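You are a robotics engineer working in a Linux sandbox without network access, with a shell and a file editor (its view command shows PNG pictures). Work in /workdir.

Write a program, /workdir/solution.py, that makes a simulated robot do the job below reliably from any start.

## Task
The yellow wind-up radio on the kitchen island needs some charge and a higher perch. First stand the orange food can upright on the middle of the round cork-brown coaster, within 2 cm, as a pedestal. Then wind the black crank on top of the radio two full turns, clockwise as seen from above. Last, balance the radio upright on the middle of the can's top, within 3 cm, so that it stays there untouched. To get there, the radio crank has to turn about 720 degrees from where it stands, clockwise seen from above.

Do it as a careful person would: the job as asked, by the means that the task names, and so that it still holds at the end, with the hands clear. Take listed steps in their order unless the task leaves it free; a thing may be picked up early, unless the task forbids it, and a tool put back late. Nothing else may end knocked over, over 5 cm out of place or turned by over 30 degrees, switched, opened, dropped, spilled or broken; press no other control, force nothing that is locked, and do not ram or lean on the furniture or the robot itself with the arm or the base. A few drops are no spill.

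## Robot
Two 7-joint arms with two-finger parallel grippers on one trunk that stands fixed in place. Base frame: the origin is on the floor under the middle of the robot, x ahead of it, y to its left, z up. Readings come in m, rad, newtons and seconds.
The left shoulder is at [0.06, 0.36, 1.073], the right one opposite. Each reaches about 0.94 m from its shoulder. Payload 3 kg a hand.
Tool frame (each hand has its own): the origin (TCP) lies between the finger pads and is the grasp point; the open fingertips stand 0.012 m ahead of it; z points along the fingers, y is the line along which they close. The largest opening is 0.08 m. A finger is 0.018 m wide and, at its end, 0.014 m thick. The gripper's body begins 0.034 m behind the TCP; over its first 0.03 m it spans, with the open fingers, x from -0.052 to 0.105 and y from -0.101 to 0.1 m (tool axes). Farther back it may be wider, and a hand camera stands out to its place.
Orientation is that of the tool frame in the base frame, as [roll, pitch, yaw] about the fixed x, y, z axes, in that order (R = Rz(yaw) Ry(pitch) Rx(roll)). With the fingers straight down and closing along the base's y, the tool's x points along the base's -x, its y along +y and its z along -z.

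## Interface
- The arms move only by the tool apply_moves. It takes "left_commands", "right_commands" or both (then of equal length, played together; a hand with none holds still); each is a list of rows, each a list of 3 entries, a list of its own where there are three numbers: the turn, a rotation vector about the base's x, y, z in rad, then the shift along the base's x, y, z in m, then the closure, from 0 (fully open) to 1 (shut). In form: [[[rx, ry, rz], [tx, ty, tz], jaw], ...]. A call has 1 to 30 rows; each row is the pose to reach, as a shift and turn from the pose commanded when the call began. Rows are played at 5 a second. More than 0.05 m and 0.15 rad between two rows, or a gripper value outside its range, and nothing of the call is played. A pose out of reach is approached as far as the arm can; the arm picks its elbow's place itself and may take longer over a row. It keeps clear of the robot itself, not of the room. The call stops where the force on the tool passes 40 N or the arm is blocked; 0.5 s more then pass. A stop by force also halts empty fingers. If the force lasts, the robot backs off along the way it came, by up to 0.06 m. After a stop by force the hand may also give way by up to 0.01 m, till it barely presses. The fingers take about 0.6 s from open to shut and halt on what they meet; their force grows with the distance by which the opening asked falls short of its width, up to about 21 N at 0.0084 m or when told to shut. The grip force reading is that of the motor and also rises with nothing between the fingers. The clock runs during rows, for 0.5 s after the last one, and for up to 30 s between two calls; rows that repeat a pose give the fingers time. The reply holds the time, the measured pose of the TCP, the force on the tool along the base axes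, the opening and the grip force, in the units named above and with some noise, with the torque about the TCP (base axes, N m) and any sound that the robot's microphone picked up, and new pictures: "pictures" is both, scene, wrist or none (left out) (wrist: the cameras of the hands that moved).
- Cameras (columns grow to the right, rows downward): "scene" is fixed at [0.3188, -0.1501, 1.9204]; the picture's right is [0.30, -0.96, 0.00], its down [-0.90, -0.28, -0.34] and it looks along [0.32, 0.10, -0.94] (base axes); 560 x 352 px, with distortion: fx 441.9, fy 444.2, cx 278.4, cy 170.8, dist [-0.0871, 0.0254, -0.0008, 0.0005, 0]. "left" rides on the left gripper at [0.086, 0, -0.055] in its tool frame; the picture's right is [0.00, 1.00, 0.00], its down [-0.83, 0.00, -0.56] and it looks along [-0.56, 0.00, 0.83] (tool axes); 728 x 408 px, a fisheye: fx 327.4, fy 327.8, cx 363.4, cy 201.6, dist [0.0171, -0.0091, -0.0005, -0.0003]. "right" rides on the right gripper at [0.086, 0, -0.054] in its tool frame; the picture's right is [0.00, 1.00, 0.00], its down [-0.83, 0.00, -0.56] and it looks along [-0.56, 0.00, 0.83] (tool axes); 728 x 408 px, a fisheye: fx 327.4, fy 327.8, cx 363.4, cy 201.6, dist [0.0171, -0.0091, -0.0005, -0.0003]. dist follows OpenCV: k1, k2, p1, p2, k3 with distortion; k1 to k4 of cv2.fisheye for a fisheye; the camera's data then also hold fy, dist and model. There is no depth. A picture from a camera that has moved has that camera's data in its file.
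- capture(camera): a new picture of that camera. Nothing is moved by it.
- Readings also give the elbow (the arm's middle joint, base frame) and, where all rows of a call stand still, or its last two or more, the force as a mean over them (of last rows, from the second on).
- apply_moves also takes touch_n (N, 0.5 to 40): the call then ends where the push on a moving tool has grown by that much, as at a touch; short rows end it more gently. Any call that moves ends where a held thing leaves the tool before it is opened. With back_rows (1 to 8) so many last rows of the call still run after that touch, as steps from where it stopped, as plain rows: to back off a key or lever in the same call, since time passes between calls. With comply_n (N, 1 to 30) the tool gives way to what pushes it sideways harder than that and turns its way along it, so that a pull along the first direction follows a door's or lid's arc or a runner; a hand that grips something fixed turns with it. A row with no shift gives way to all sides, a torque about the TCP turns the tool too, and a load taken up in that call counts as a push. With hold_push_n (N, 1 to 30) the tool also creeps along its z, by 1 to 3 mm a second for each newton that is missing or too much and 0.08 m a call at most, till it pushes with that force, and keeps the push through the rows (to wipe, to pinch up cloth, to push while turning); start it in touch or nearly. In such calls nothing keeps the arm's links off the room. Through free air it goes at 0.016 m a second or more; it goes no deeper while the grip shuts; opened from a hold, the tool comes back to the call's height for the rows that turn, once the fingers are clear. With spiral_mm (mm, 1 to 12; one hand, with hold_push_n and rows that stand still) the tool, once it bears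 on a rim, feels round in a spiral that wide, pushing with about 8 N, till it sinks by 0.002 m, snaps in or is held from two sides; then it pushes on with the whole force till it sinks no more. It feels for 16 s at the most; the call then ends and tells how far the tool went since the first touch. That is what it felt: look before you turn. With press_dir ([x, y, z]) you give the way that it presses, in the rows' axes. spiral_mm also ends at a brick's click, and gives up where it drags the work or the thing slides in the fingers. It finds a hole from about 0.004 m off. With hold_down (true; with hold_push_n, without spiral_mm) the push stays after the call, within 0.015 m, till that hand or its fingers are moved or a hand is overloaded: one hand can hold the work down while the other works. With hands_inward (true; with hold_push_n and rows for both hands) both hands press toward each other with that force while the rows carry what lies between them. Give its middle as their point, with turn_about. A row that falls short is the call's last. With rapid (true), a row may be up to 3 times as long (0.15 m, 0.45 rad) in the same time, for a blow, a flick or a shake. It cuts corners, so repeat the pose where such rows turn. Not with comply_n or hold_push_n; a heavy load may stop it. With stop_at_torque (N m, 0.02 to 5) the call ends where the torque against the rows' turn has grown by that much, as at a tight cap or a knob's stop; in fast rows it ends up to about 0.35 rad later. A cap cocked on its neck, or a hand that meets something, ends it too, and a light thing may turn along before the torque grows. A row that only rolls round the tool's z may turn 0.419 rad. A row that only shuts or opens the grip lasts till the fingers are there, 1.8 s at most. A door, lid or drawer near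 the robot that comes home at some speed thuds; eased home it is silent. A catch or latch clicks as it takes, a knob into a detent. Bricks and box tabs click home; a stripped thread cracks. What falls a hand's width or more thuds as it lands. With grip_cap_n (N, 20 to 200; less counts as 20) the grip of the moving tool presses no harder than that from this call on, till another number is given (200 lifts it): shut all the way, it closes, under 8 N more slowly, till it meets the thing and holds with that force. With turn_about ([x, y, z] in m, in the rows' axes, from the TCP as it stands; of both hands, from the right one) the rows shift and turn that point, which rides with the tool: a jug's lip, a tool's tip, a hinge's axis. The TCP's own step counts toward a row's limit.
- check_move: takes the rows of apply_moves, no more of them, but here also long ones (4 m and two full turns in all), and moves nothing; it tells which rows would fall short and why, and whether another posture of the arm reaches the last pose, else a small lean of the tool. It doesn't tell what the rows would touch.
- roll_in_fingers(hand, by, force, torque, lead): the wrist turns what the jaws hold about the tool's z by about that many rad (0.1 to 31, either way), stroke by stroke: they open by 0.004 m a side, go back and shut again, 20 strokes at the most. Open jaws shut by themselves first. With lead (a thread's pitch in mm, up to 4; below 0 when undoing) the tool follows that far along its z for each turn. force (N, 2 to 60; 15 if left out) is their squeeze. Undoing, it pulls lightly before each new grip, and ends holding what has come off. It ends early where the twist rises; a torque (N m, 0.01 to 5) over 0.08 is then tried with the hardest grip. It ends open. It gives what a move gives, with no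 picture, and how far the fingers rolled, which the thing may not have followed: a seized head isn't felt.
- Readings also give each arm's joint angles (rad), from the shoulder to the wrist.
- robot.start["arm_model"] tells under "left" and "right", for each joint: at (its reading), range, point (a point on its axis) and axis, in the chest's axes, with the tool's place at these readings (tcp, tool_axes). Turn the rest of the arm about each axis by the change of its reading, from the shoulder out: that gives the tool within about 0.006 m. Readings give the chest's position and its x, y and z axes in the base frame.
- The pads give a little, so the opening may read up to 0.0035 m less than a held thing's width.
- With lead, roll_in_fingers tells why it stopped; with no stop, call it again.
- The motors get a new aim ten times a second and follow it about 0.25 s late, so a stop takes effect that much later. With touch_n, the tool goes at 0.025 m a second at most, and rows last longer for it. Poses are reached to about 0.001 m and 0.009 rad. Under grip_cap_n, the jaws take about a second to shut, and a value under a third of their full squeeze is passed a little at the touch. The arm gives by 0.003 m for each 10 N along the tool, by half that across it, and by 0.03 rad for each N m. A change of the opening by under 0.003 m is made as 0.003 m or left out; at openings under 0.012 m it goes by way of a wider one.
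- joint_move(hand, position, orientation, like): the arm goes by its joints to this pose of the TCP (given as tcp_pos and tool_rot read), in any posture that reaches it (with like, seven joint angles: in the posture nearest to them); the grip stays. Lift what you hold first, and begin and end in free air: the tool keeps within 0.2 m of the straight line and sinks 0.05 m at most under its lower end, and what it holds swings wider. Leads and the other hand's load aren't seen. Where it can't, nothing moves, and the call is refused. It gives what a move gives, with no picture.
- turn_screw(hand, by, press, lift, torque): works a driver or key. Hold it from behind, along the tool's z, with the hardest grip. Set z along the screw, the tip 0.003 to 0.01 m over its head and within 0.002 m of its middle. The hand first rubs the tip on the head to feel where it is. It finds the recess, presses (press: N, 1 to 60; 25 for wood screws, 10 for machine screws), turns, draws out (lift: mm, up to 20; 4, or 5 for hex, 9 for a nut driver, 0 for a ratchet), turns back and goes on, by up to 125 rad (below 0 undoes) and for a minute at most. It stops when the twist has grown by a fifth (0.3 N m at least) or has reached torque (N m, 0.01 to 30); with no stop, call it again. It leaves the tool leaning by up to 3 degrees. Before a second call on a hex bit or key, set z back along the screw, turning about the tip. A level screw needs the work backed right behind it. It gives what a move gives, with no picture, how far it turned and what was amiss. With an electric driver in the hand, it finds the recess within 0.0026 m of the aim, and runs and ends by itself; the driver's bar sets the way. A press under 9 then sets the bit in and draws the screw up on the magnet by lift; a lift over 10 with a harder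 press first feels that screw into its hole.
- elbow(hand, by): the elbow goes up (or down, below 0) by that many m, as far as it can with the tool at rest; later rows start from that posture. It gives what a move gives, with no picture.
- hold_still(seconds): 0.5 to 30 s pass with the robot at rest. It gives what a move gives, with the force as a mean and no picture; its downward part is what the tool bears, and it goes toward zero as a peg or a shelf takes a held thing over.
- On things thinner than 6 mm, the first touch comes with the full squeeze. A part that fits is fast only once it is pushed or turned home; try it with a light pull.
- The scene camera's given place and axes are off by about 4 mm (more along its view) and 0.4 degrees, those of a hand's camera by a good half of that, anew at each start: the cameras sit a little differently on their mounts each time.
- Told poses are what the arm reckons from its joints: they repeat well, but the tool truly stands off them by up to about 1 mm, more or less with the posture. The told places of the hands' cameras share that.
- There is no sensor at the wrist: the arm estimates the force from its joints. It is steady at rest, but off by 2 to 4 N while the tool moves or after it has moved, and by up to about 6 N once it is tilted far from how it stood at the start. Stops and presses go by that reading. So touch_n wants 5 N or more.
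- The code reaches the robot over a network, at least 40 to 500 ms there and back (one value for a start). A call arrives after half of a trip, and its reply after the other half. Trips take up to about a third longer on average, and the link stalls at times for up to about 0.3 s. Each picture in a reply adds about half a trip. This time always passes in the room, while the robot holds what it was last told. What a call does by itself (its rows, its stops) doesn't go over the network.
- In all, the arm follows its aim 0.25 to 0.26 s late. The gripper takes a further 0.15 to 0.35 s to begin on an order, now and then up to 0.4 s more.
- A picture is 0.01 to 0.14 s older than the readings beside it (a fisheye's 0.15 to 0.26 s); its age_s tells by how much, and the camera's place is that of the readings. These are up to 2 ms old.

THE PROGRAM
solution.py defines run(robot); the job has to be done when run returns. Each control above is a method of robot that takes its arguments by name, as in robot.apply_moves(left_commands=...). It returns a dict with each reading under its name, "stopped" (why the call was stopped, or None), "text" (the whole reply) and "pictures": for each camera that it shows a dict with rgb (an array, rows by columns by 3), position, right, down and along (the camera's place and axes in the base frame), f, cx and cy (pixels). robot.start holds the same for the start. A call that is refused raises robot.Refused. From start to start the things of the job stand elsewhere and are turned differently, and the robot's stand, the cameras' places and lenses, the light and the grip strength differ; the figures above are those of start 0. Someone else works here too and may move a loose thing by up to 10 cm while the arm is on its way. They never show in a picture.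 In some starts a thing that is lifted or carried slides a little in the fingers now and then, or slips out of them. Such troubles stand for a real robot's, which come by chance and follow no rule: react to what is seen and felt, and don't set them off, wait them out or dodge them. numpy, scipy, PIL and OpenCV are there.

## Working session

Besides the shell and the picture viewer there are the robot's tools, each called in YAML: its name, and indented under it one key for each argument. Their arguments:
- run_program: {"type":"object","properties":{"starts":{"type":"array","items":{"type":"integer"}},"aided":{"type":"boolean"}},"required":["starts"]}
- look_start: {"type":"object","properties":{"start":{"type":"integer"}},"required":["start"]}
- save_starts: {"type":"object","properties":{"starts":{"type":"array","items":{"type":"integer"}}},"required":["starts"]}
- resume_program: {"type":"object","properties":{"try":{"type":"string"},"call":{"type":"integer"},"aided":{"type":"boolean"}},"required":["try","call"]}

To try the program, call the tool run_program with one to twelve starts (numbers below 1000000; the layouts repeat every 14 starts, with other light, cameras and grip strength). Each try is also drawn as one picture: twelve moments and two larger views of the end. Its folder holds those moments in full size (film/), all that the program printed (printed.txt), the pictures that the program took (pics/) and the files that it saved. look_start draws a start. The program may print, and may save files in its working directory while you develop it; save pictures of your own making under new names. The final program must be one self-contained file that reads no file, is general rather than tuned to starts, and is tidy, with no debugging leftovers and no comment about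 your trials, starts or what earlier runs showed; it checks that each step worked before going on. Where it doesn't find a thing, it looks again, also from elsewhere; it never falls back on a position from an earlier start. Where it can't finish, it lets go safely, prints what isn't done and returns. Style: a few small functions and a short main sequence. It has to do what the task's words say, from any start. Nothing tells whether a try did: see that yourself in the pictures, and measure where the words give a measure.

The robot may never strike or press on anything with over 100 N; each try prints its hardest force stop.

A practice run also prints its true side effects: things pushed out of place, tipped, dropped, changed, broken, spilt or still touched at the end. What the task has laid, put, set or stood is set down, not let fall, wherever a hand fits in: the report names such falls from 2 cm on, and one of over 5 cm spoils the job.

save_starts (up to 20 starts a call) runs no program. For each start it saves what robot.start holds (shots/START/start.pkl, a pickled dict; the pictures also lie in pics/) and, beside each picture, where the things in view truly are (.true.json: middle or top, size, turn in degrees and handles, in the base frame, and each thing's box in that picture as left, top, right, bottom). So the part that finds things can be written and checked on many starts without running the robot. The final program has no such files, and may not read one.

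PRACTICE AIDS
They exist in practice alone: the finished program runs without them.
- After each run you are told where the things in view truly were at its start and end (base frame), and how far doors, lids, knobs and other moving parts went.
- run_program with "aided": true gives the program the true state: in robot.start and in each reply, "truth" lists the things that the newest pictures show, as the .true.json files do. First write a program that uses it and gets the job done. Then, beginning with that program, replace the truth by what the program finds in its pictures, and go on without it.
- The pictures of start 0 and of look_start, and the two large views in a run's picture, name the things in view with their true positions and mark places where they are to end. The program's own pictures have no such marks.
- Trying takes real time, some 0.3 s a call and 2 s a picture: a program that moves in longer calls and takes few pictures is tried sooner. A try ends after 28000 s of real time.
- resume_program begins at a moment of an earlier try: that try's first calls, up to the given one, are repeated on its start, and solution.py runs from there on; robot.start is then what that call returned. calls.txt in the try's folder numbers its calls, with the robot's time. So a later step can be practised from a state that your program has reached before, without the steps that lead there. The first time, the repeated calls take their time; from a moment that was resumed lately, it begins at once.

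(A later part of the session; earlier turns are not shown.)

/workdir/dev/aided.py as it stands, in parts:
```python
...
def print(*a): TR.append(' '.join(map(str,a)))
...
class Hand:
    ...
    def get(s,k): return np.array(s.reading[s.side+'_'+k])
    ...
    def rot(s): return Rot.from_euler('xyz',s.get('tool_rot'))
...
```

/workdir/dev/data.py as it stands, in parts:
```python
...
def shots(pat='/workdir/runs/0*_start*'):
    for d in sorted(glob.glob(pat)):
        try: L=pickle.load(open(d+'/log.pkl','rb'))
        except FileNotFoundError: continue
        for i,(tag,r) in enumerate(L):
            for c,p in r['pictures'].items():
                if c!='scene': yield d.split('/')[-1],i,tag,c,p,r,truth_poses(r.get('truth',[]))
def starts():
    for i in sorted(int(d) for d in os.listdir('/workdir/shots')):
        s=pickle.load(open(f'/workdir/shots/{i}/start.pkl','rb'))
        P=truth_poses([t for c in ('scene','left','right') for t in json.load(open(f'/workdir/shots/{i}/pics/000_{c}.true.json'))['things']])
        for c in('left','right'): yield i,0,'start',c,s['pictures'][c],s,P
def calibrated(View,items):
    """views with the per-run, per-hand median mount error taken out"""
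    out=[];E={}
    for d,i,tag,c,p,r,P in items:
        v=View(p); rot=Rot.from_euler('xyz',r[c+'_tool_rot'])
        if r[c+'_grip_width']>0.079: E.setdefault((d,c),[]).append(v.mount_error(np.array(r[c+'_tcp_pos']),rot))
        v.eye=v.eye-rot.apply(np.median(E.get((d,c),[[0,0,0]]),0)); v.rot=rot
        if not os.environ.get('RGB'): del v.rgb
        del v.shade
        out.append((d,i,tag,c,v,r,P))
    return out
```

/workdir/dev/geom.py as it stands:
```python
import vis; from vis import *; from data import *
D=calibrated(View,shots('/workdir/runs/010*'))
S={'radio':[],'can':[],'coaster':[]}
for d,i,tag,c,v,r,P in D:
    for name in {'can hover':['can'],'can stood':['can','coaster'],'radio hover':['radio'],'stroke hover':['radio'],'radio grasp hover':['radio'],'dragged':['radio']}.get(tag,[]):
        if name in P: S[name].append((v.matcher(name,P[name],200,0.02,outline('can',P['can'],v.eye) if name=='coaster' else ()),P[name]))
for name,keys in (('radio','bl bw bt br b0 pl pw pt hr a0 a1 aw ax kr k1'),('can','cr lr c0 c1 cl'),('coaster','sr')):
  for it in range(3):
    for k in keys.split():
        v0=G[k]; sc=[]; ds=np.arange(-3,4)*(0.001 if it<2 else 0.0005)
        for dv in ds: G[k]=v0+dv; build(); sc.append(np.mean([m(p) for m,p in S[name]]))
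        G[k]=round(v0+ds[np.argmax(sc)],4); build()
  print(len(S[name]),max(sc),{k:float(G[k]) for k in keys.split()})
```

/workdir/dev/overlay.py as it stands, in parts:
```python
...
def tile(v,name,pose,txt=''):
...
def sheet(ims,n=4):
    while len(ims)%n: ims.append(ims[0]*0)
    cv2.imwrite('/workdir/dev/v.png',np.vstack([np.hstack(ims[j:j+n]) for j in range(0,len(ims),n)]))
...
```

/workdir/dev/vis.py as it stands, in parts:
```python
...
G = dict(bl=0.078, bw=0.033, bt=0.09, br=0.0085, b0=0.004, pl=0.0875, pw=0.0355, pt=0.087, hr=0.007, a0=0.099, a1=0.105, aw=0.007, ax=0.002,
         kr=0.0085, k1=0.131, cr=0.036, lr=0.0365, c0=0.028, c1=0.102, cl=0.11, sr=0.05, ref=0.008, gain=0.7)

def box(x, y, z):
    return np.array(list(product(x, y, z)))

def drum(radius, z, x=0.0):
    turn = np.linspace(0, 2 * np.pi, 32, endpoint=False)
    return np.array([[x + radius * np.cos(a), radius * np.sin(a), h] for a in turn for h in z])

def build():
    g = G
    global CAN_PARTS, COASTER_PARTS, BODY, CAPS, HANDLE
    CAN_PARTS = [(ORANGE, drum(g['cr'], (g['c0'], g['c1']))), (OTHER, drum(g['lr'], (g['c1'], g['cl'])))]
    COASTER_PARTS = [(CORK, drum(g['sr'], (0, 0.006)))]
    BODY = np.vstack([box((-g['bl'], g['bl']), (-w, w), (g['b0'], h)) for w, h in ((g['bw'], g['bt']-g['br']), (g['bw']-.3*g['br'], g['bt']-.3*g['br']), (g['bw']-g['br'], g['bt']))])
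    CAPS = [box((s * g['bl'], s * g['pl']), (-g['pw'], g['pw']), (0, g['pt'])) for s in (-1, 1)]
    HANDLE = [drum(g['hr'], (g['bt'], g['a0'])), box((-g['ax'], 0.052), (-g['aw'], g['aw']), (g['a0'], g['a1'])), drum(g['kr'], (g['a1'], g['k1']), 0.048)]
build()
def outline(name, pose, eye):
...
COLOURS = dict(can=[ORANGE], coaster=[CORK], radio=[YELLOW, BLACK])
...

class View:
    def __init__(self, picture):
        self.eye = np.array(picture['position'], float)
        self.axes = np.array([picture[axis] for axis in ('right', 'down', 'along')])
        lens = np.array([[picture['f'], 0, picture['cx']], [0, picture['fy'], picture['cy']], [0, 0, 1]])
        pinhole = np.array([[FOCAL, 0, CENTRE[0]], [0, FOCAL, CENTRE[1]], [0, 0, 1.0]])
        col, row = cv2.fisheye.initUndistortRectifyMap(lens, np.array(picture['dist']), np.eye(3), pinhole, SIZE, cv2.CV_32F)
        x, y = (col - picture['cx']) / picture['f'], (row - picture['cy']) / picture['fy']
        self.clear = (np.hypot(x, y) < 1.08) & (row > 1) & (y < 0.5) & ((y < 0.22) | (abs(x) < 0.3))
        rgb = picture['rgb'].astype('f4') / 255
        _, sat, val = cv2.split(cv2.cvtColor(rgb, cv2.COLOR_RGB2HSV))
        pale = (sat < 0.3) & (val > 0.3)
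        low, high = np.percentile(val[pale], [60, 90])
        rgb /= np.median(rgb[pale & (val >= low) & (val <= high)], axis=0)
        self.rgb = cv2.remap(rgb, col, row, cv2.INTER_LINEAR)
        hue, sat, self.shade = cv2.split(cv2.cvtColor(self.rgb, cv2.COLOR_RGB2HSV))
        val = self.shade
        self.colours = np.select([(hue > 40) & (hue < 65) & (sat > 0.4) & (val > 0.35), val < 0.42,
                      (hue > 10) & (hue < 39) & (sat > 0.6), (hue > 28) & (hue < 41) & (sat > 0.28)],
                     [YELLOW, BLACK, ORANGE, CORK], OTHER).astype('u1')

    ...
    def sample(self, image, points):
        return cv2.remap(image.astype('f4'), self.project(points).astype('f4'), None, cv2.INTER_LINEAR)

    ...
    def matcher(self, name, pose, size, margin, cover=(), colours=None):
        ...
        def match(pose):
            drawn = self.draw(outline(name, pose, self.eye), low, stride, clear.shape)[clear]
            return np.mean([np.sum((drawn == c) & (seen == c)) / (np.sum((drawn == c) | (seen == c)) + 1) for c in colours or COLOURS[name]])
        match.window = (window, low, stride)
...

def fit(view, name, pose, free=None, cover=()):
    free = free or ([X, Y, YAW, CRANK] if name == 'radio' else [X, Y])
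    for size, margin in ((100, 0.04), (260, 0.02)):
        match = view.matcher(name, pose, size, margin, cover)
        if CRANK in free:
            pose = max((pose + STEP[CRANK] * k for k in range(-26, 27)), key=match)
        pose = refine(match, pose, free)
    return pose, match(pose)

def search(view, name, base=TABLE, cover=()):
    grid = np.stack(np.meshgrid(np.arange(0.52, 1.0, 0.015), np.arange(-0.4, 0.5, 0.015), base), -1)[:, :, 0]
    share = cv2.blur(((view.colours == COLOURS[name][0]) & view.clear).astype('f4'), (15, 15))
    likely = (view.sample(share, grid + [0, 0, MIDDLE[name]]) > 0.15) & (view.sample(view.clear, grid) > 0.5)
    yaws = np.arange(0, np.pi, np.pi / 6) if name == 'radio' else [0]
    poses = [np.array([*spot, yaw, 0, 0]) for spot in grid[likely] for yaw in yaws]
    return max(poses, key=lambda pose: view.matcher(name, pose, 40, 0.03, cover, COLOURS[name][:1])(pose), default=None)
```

View /workdir/dev/v.png

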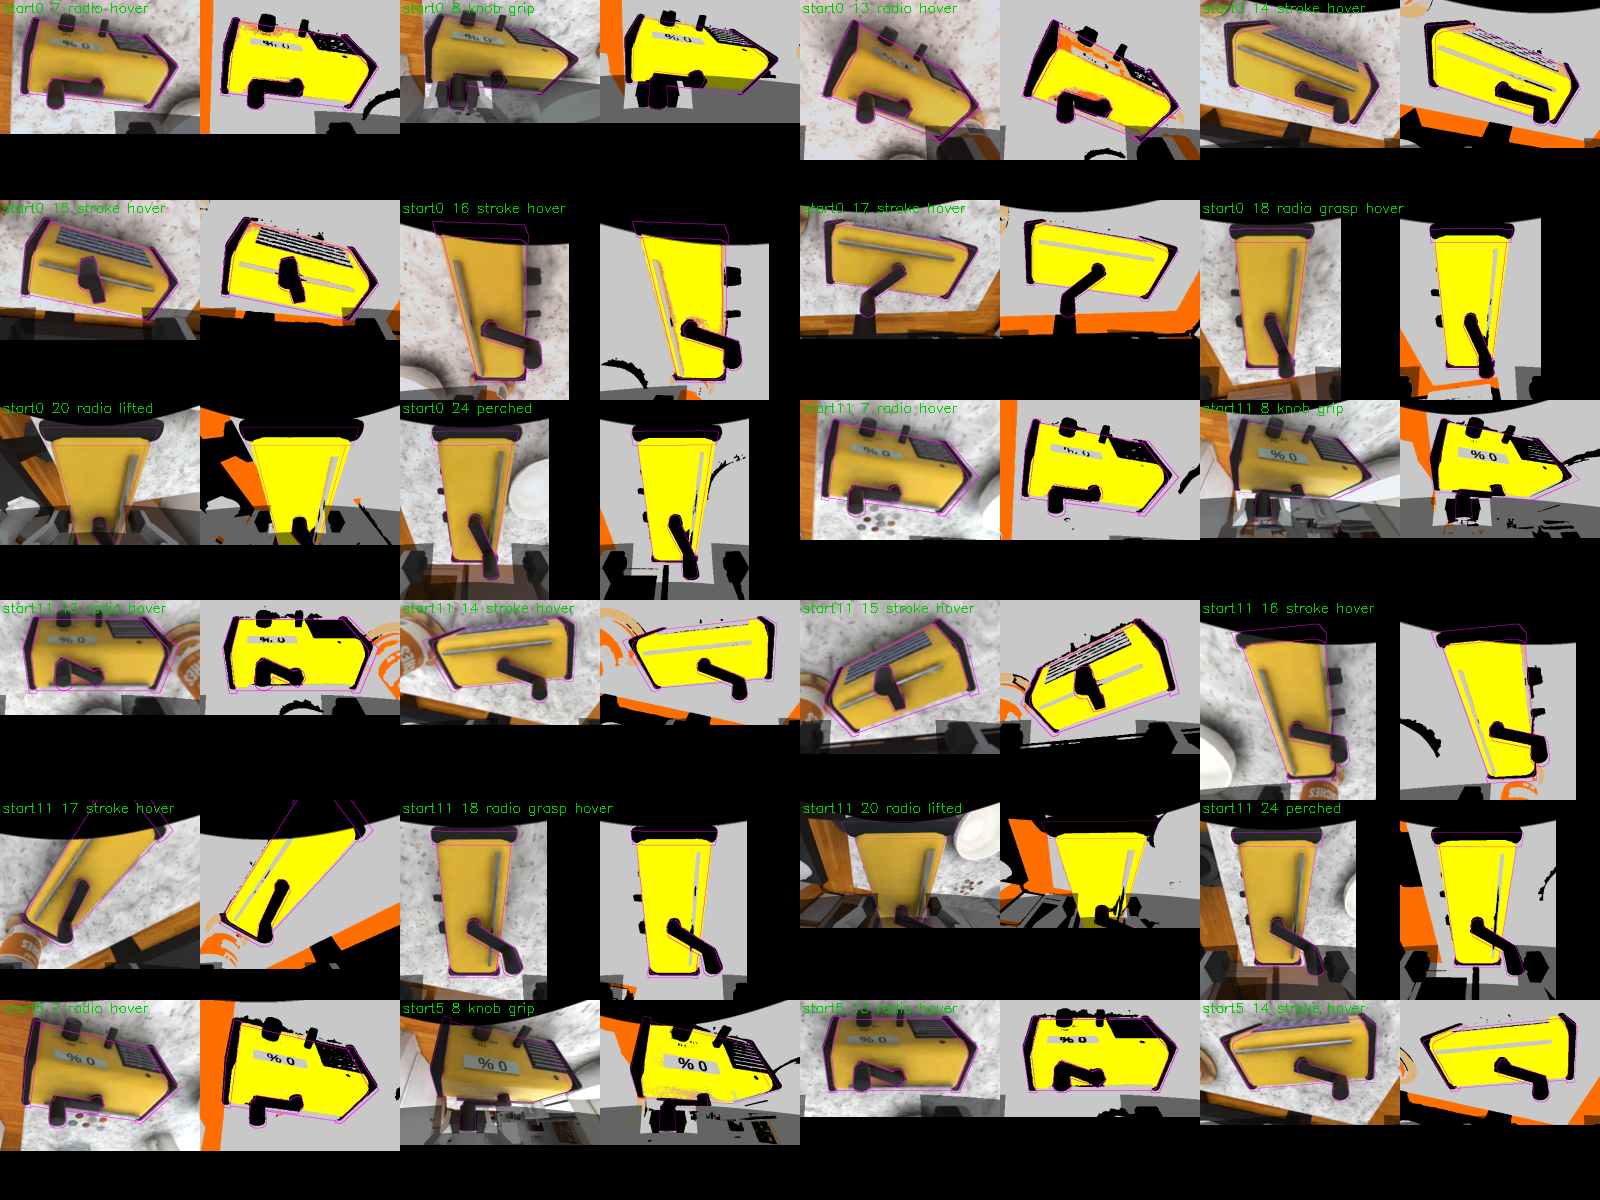

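```bash
cd /workdir/dev; python - <<'E'
s=open('vis.py').read()
s=s.replace("(hue > 40) & (hue < 65) & (sat > 0.4) & (val > 0.35), val < 0.42,\n                      (hue > 10) & (hue < 39) & (sat > 0.6)","(hue > 36) & (hue < 65) & (sat > 0.55) & (val > 0.33), val < 0.4,\n                      (hue > 10) & (hue <= 36) & (sat > 0.6)")
s=s.replace("np.sum((drawn == c) & (seen == c)) / (np.sum((drawn == c) | (seen == c)) + 1)","np.sum((drawn == c) & (seen == c)) / (np.sum(seen == c) + 0.5 * np.sum((drawn == c) & (seen != c)) + 1)")
s=s.replace("    return pose, match(pose)\n","    return (on_rim(view, pose) if name == 'can' and rim else pose), match(pose)\n").replace("free=None, cover=()):","free=None, cover=(), rim=True):")
s+='''
def on_rim(view, pose):
    span = np.arange(-0.012, 0.0121, 0.0005)
    shifts = box(span, span, [0])
    inner, outer = (view.sample(view.shade, pose[:3] + shifts[:, None] + drum(radius, [G['cl']])) for radius in G.get('rim', (0.035, 0.039)))
    return pose + np.r_[shifts[np.tanh((outer - inner) / 0.15).mean(1).argmax()], 0, 0, 0]
'''
open('vis.py','w').write(s)
s=open('data.py').read().replace("        del v.shade\n","        v.shade=v.shade.astype('f2')\n"); open('data.py','w').write(s)
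E
cat > ev.py <<'E'
from vis import *; from data import *
import time,sys
from multiprocessing import Pool
cv2.setNumThreads(1)
np.set_printoptions(precision=1,suppress=True,linewidth=170)
def wrap(a): return (a+np.pi)%(2*np.pi)-np.pi
def job(j):
    (d,i,tag,c,v,r,P),name=J[j]; t=time.time()
    cover=outline('can',P['can'],v.eye) if name=='coaster' and 'can' in P else ()
    if mode=='start': pose=search(v,name,P[name][2],cover)
    else: pose=P[name]+np.random.default_rng(j).normal(size=6)*[.006,.006,0,.08*(name=='radio'),0,.1*(name=='radio')]
    if pose is None: return (d,i,tag,c),name,None
    pose,sc=fit(v,name,pose,cover=cover); e=pose-P[name]
    k=np.round(e[3]/np.pi); e[3]-=k*np.pi; e[5]-=k*np.pi
    return (d,i,tag,c),name,np.r_[(e[:3]@v.rot.as_matrix())[:2]*1e3,np.degrees(wrap(e[[3,5]])),sc*100,time.time()-t]
mode=sys.argv[1]
if mode=='start':
    D=calibrated(View,[x for x in starts() if x[0]<14 or 100<=x[0]<114]); J=[(x,n) for x in D for n in x[-1]]; tol=25
else:
    N={'close':{'can hover':['can'],'can stood':['can','coaster'],'over coaster':['coaster'],'radio hover':['radio'],'stroke hover':['radio'],'radio grasp hover':['radio'],'perched':['radio'],'dragged':['radio']},
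       'held':{'can grip':['can'],'knob grip':['radio'],'radio grip':['radio']}}[mode]
    D=calibrated(View,shots()); J=[(x,n) for x in D for n in N.get(x[2],[]) if n in x[-1]]; tol=6
with Pool(2) as pool: R=pool.map(job,range(len(J)))
for name in COLOURS:
    print(name,'none:',[k for k,n,e in R if n==name and e is None])
    E=np.array([e for k,n,e in R if n==name and e is not None])
    if not len(E): continue
    good=(np.abs(E[:,:2]).max(1)<tol)&(np.abs(E[:,2:4]).max(1)<tol)
    print(' n',len(E),good.sum(),'mean',E[good].mean(0),'std',E[good].std(0),'max',np.abs(E[good]).max(0),'\n min score',np.sort(E[good,4])[:6])
    for (k,n,e),g in list(zip([x for x in R if x[1]==name and x[2] is not None],good)):
        if not g: print('  bad',k,e)
E
python ev.py close; python ev.py held; python ev.py start
```

```text
can none: []
 n 15 14 mean [ 2.7 -1.   0.   0.  59.3  0. ] std [ 1.5  1.3  0.   0.  12.9  0. ] max [ 5.6  4.9  0.   0.  81.4  0. ] 
 min score [41.2 43.4 48.8 50.4 51.  51.3]
  bad ('010_start3', 1, 'can hover', 'left') [ 6.6  7.7  0.   0.  75.5  0. ]
coaster none: []
 n 14 14 mean [ 0.3 -0.4  0.   0.  81.7  0. ] std [0.8 0.7 0.  0.  1.6 0. ] max [ 1.7  1.3  0.   0.  84.6  0. ] 
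 min score [79.8 80.  80.1 80.4 80.6 80.9]
radio none: []
 n 53 50 mean [ 1.6 -0.5  0.1 -0.5 72.9  0.1] std [1.8 0.8 0.9 2.2 8.3 0. ] max [ 5.2  2.1  3.   5.9 90.2  0.1] 
 min score [58.9 59.7 60.2 61.7 61.9 62.1]
  bad ('004_start5', 26, 'perched', 'left') [-2.1  0.6  0.3  6.1 52.8  0. ]
  bad ('010_start3', 11, 'radio hover', 'right') [  2.9   0.2  -3.1 -11.9  68.5   0.1]
  bad ('010_start3', 17, 'radio hover', 'right') [ 0.6 -0.1 -3.9 -6.4 66.7  0.1]
can none: []
 n 8 5 mean [ 2.2 -1.3  0.   0.  72.6  0. ] std [2.4 1.2 0.  0.  9.6 0. ] max [ 5.8  2.8  0.   0.  86.6  0. ] 
 min score [61.3 66.9 67.  81.1 86.6]
  bad ('010_start11', 2, 'can grip', 'right') [10.8  4.1  0.   0.  66.   0. ]
  bad ('010_start2', 2, 'can grip', 'right') [ 9.   1.2  0.   0.  75.9  0. ]
  bad ('010_start3', 2, 'can grip', 'left') [ 0.7 -6.   0.   0.  58.4  0. ]
coaster none: []
radio none: []
 n 11 3 mean [ 1.1  0.3  0.5 -2.  77.4  0.1] std [ 0.9  0.6  0.8  2.3 10.3  0. ] max [ 2.4  1.1  1.5  4.3 91.8  0.1] 
 min score [68.7 71.8 91.8]
  bad ('004_start5', 8, 'knob grip', 'right') [ 3.   0.7 -0.5 14.9 60.1  0.1]
  bad ('004_start5', 21, 'radio grip', 'left') [  1.5  -1.    0.3 -36.9  85.6   0.1]
  bad ('010_start0', 19, 'radio grip', 'left') [  3.9   0.9  -0.4 -39.4  75.5   0.1]
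  bad ('010_start11', 8, 'knob grip', 'right') [ 1.3 -1.  -3.3 -8.2 58.8  0.1]
  bad ('010_start11', 19, 'radio grip', 'left') [  3.6   2.1   1.3 -62.4  75.9   0.1]
  bad ('010_start3', 23, 'radio grip', 'left') [  0.8   0.2  -0.5 -86.8  78.4   0.1]
  bad ('010_start5', 8, 'knob grip', 'right') [ 2.8  1.1 -0.4 14.4 60.1  0.1]
  bad ('010_start5', 19, 'radio grip', 'left') [  1.6   0.4  -0.1 -76.7  83.6   0.1]
can none: []
 n 56 44 mean [ 3.5 -1.9  0.   0.  56.4  0.1] std [ 3.3  4.   0.   0.  10.7  0. ] max [11.4 10.4  0.   0.  76.3  0.1] 
 min score [40.1 42.2 43.  44.4 45.  45. ]
  bad (5, 0, 'start', 'left') [ 206.5 -317.     0.     0.    64.8    0. ]
  bad (6, 0, 'start', 'right') [-351.1 -305.8    0.     0.    58.     0.1]
  bad (11, 0, 'start', 'right') [ -86.9 -255.2    0.     0.    48.4    0.1]
  bad (12, 0, 'start', 'right') [-25.5  20.1   0.    0.   55.3   0.1]
  bad (100, 0, 'start', 'left') [  -3.9 -135.1    0.     0.    51.6    0. ]
  bad (101, 0, 'start', 'right') [-272.6 -221.4    0.     0.    54.2    0.1]
  bad (103, 0, 'start', 'left') [ -34.5 -364.     0.     0.    46.2    0. ]
  bad (104, 0, 'start', 'left') [-149.4 -253.1    0.     0.    52.     0. ]
  bad (107, 0, 'start', 'left') [  74.1 -202.3    0.     0.    51.1    0. ]
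  bad (108, 0, 'start', 'left') [ -12.3 -141.5    0.     0.    49.9    0.1]
  bad (109, 0, 'start', 'left') [  83.6 -196.8    0.     0.    55.3    0. ]
  bad (113, 0, 'start', 'left') [ 262.6 -364.4    0.     0.    51.3    0. ]
coaster none: []
 n 56 56 mean [ 1.  -1.5  0.   0.  93.5  0. ] std [2.8 2.7 0.  0.  9.6 0. ] max [ 8.3  9.1  0.   0.  98.2  0. ] 
 min score [29.6 73.6 79.  84.9 89.8 90.2]
radio none: [(6, 0, 'start', 'left'), (13, 0, 'start', 'left')]
 n 54 32 mean [-0.7 -2.4  0.5 -0.9 65.5  0.2] std [3.7 4.6 3.5 3.9 3.1 0. ] max [ 8.  24.7 18.4 15.2 71.6  0.2] 
 min score [60.1 60.3 60.7 60.9 62.1 62.3]
  bad (0, 0, 'start', 'left') [-27.7 -26.1 -53.3 -31.7  44.8   0.2]
  bad (0, 0, 'start', 'right') [ 12.3 -31.8  88.3  12.3  43.6   0.1]
  bad (1, 0, 'start', 'left') [  6.  -18.5  17.  104.4  68.4   0.1]
  bad (3, 0, 'start', 'left') [  6.5   5.2   2.  -44.7  69.5   0.2]
  bad (4, 0, 'start', 'left') [-22.7 -15.1 -24.5 -65.9  49.8   0.2]
  bad (5, 0, 'start', 'left') [  13.8   -9.    16.4 -168.    65.4    0.2]
  bad (7, 0, 'start', 'left') [-27.6 -27.7 -51.3  81.1  45.2   0.2]
  bad (7, 0, 'start', 'right') [   0.3   -2.6   -1.  -171.4   65.5    0.2]
  bad (8, 0, 'start', 'left') [  21.4   -9.3   19.  -170.    64.4    0.2]
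  bad (10, 0, 'start', 'left') [-20.3  22.   55.9  46.1  62.2   0.1]
  bad (11, 0, 'start', 'left') [-22.7 -26.3 -64.7 -62.5  48.7   0.2]
  bad (12, 0, 'start', 'left') [ 11.7 -30.1  88.1 117.4  37.6   0.2]
  bad (103, 0, 'start', 'left') [  11.3  -15.3   19.1 -140.9   67.7    0.1]
  bad (104, 0, 'start', 'left') [-14.7 -19.2 -50.7 -46.4  49.6   0.2]
  bad (106, 0, 'start', 'left') [  16.7   -4.7   15.9 -111.7   61.6    0.2]
  bad (107, 0, 'start', 'left') [ 46.5 -12.9  44.6 100.6  39.6   0.1]
  bad (108, 0, 'start', 'right') [  -0.6    5.6    1.4 -174.4   68.7    0.2]
  bad (109, 0, 'start', 'left') [ 52.7 -16.4  53.9 130.7  34.2   0.1]
  bad (110, 0, 'start', 'left') [60.9  1.6 39.5 95.9 39.2  0.1]
  bad (111, 0, 'start', 'left') [  17.6   -4.7   18.3 -157.2   62.5    0.1]
  bad (111, 0, 'start', 'right') [  -3.9   -3.9   -2.8 -114.3   60.7    0.2]
  bad (112, 0, 'start', 'left') [  2.9   0.3   1.8 -32.1  67.6   0.2]
```

```bash
cd /workdir/dev; python - <<'E'
from overlay import *
want={('010_start3',11),('010_start3',17),('010_start3',1),('010_start11',2),('010_start5',7),('010_start1',7)}
D=[x for x in calibrated(View,shots('/workdir/runs/010*')) if x[:2] in want]
ims=[]
for d,i,tag,c,v,r,P in D:
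    n='can' if 'can' in tag else 'radio'
    p,sc=fit(v,n,P[n]); ims+= [tile(v,n,P[n],f'{d[4:]} {i} true'),tile(v,n,p,'fit')]
ims=[cv2.resize(a,None,fx=2,fy=2) for a in ims]
sheet([a[:300] for a in ims],2)
E
```

```text
(no output)
```

View /workdir/dev/v.png

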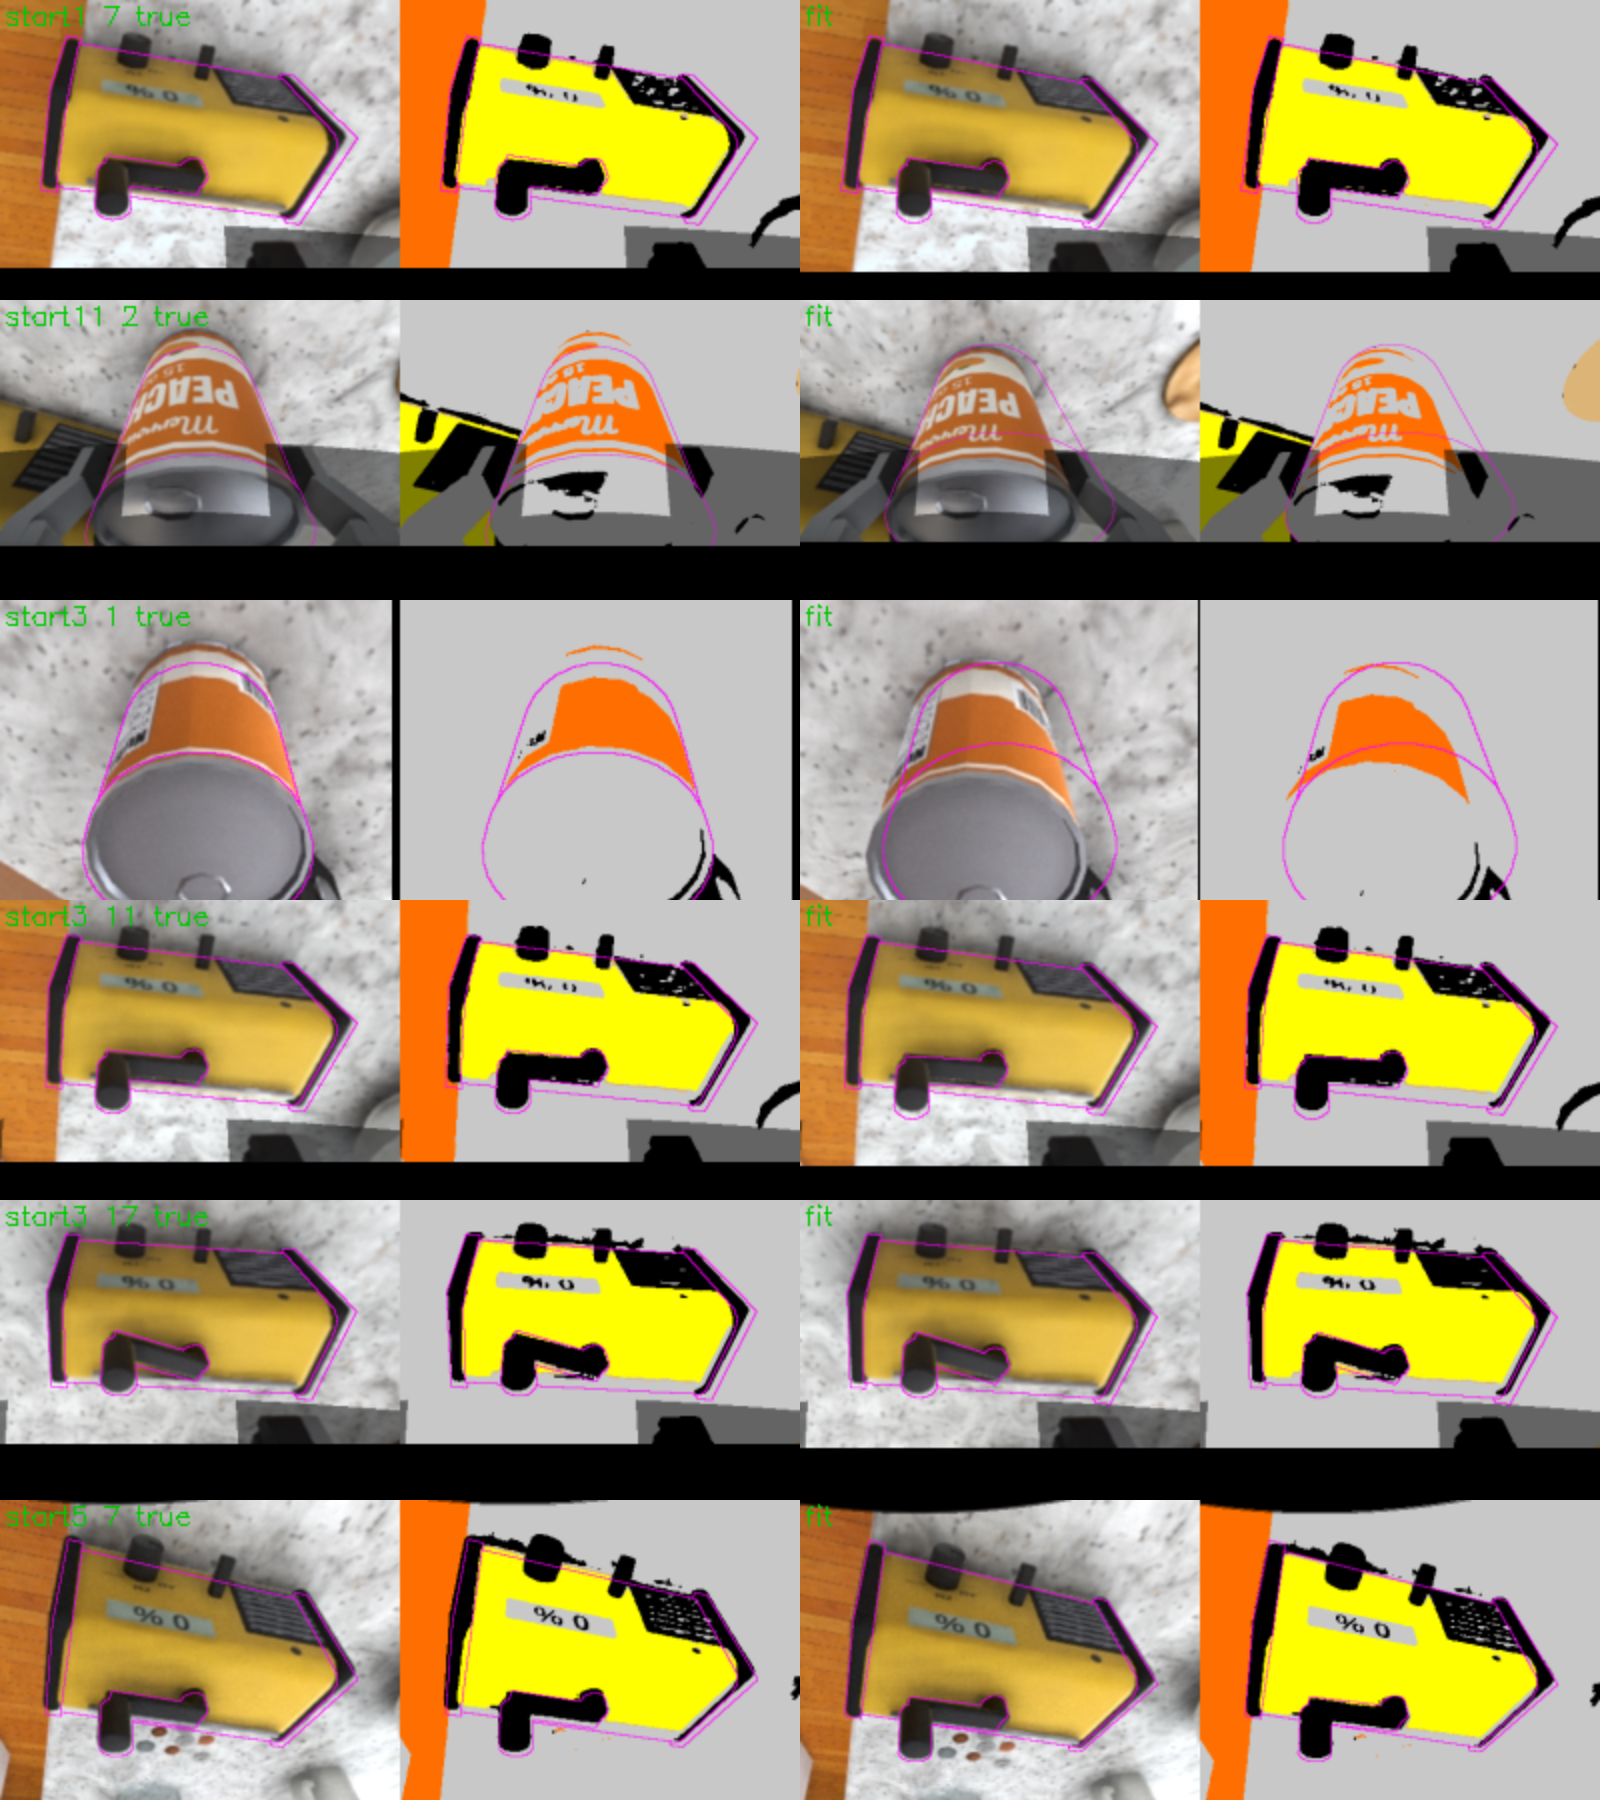

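```bash
cd /workdir/dev; python - <<'E'
s=open('vis.py').read()
s=s.replace("np.sum((drawn == c) & (seen == c)) / (np.sum(seen == c) + 0.5 * np.sum((drawn == c) & (seen != c)) + 1)","agreement(drawn == c, seen == c, G['w'][name])")
s=s.replace("class View:","""def agreement(drawn, seen, weight):
    both = np.sum(drawn & seen)
    return both / (both + weight * np.sum(drawn & ~seen) + np.sum(seen & ~drawn) / weight + 1)

class View:""")
s=s.replace("ref=0.008,","w=dict(can=0.4,coaster=1,radio=1), ref=0.008,").replace("c0=0.028, c1=0.102","c0=0.036, c1=0.103")
s=s.replace("((100, 0.04), (260, 0.02))","((100, 0.04), (260, 0.02), (260, 0.02))").replace("np.arange(-0.012, 0.0121, 0.0005)","np.arange(-0.016, 0.0161, 0.0005)")
s=s.replace("""    BODY = np.vstack([box((-g['bl'], g['bl']), (-w, w), (g['b0'], h)) for w, h in ((g['bw'], g['bt']-g['br']), (g['bw']-.3*g['br'], g['bt']-.3*g['br']), (g['bw']-g['br'], g['bt']))])
    CAPS = [box((s * g['bl'], s * g['pl']), (-g['pw'], g['pw']), (0, g['pt'])) for s in (-1, 1)]
""","""    BODY = block((-g['bl'], g['bl']), g['bw'], g['b0'], g['bt'])
    CAPS = [block((s * g['bl'], s * g['pl']), g['pw'], 0, g['pt']) for s in (-1, 1)]
""").replace("def build():","""def block(x, half, low, high):
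    return np.vstack([box(x, (b - half, half - b), (low + a, high - a)) for a, b in G['br'] * np.array([[0, 1], [.3, .3], [1, 0]])])

def build():""")
open('vis.py','w').write(s)
s=open('geom.py').read().replace("('can','cr lr c0 c1 cl'),('coaster','sr')","('can','c0 c1')").replace("ds=np.arange","ds=np.arange")
open('geom.py','w').write(s)
E
python geom.py
```

```text
40 0.6601170540092811 {'bl': 0.079, 'bw': 0.031, 'bt': 0.086, 'br': 0.0065, 'b0': 0.0115, 'pl': 0.0875, 'pw': 0.0365, 'pt': 0.0835, 'hr': 0.0065, 'a0': 0.1015, 'a1': 0.101, 'aw': 0.007, 'ax': -0.0005, 'kr': 0.008, 'k1': 0.1295}
13 0.6904354806746795 {'c0': 0.0425, 'c1': 0.0995}
```

```bash
cd /workdir/dev; sed -i "s/^G = dict(.*/G = dict(bl=0.079, bw=0.032, bt=0.087, br=0.008, b0=0.006, pl=0.0875, pw=0.036, pt=0.085, hr=0.007, a0=0.098, a1=0.103, aw=0.007, ax=0.0,/; s/kr=0.0085, k1=0.131/kr=0.008, k1=0.13/; s/c0=0.036, c1=0.103, cl=0.11/c0=0.04, c1=0.10, cl=0.107/" vis.py; python ev.py close; python ev.py start | grep -v "^  bad.*left.*0.[0-9]\]$" | head -20;  python ev.py start | head -12
```

```text
can none: []
 n 15 15 mean [ 0.9 -0.6  0.   0.  67.7  0. ] std [ 1.   1.2  0.   0.  15.2  0. ] max [ 2.5  4.2  0.   0.  89.7  0.1] 
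 min score [39.7 48.7 55.4 57.  57.4 58.5]
coaster none: []
 n 14 14 mean [ 0.3 -0.5  0.   0.  62.5  0. ] std [0.8 0.7 0.  0.  3.6 0. ] max [ 1.6  1.3  0.   0.  69.   0. ] 
 min score [58.  58.  58.2 59.5 59.9 60.4]
radio none: []
 n 53 49 mean [ 0.5 -0.5  0.2 -0.5 69.2  0.1] std [1.7 0.8 0.9 1.7 7.9 0. ] max [ 4.2  2.6  3.   4.2 84.6  0.1] 
 min score [56.  56.6 56.8 57.1 58.8 60.4]
  bad ('004_start5', 7, 'radio hover', 'right') [ 3.3 -0.9 -1.4 -8.  64.1  0.1]
  bad ('004_start5', 26, 'perched', 'left') [   1.4   -2.     1.1 -171.7   47.2    0.1]
  bad ('010_start11', 7, 'radio hover', 'right') [-0.7 -1.4 -2.6 -6.3 63.3  0.1]
  bad ('010_start5', 7, 'radio hover', 'right') [ 3.  -0.9 -1.3 -6.  64.1  0.1]
can none: []
 n 56 51 mean [ 2.4 -1.8  0.   0.  61.4  0.1] std [ 2.2  2.9  0.   0.  11.9  0. ] max [ 9.3 13.2  0.   0.  87.9  0.1] 
 min score [42.9 44.9 46.9 49.2 50.2 50.2]
  bad (11, 0, 'start', 'right') [ 18.6 -34.2   0.    0.   39.1   0.1]
  bad (100, 0, 'start', 'left') [  38.1 -123.6    0.     0.    31.7    0. ]
  bad (103, 0, 'start', 'left') [ -33.3 -337.6    0.     0.    41.     0. ]
  bad (107, 0, 'start', 'left') [  94.1 -194.9    0.     0.    26.1    0. ]
coaster none: []
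 n 56 56 mean [ 0.8 -1.4  0.   0.  88.8  0. ] std [ 2.7  2.8  0.   0.  11.8  0. ] max [ 8.6  9.8  0.   0.  96.4  0. ] 
 min score [17.4 57.7 65.9 73.7 81.4 82.2]
radio none: [(6, 0, 'start', 'left'), (13, 0, 'start', 'left')]
 n 54 37 mean [ 0.9 -2.6  0.4 -2.8 59.6  0.2] std [5.6 3.3 5.4 6.3 3.8 0. ] max [19.9 13.3 18.2 24.3 66.4  0.3] 
 min score [53.4 53.4 53.9 54.3 54.9 55.4]
  bad (0, 0, 'start', 'right') [   8.3  -28.7  -89.1 -143.    36.7    0.2]
  bad (107, 0, 'start', 'right') [  17.7  -36.5  -87.5 -160.9   37.9    0.1]
  bad (108, 0, 'start', 'right') [  -1.2    5.6    0.4 -172.8   59.7    0.2]
can none: []
 n 56 51 mean [ 2.4 -1.8  0.   0.  61.4  0.1] std [ 2.2  2.9  0.   0.  11.9  0. ] max [ 9.3 13.2  0.   0.  87.9  0.1] 
 min score [42.9 44.9 46.9 49.2 50.2 50.2]
  bad (11, 0, 'start', 'right') [ 18.6 -34.2   0.    0.   39.1   0.1]
  bad (100, 0, 'start', 'left') [  38.1 -123.6    0.     0.    31.7    0. ]
  bad (103, 0, 'start', 'left') [ -33.3 -337.6    0.     0.    41.     0. ]
  bad (104, 0, 'start', 'left') [-151.4 -256.5    0.     0.    37.5    0.1]
  bad (107, 0, 'start', 'left') [  94.1 -194.9    0.     0.    26.1    0.1]
coaster none: []
 n 56 56 mean [ 0.8 -1.4  0.   0.  88.8  0. ] std [ 2.7  2.8  0.   0.  11.8  0. ] max [ 8.6  9.8  0.   0.  96.4  0. ] 
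 min score [17.4 57.7 65.9 73.7 81.4 82.2]
radio none: [(6, 0, 'start', 'left'), (13, 0, 'start', 'left')]
```

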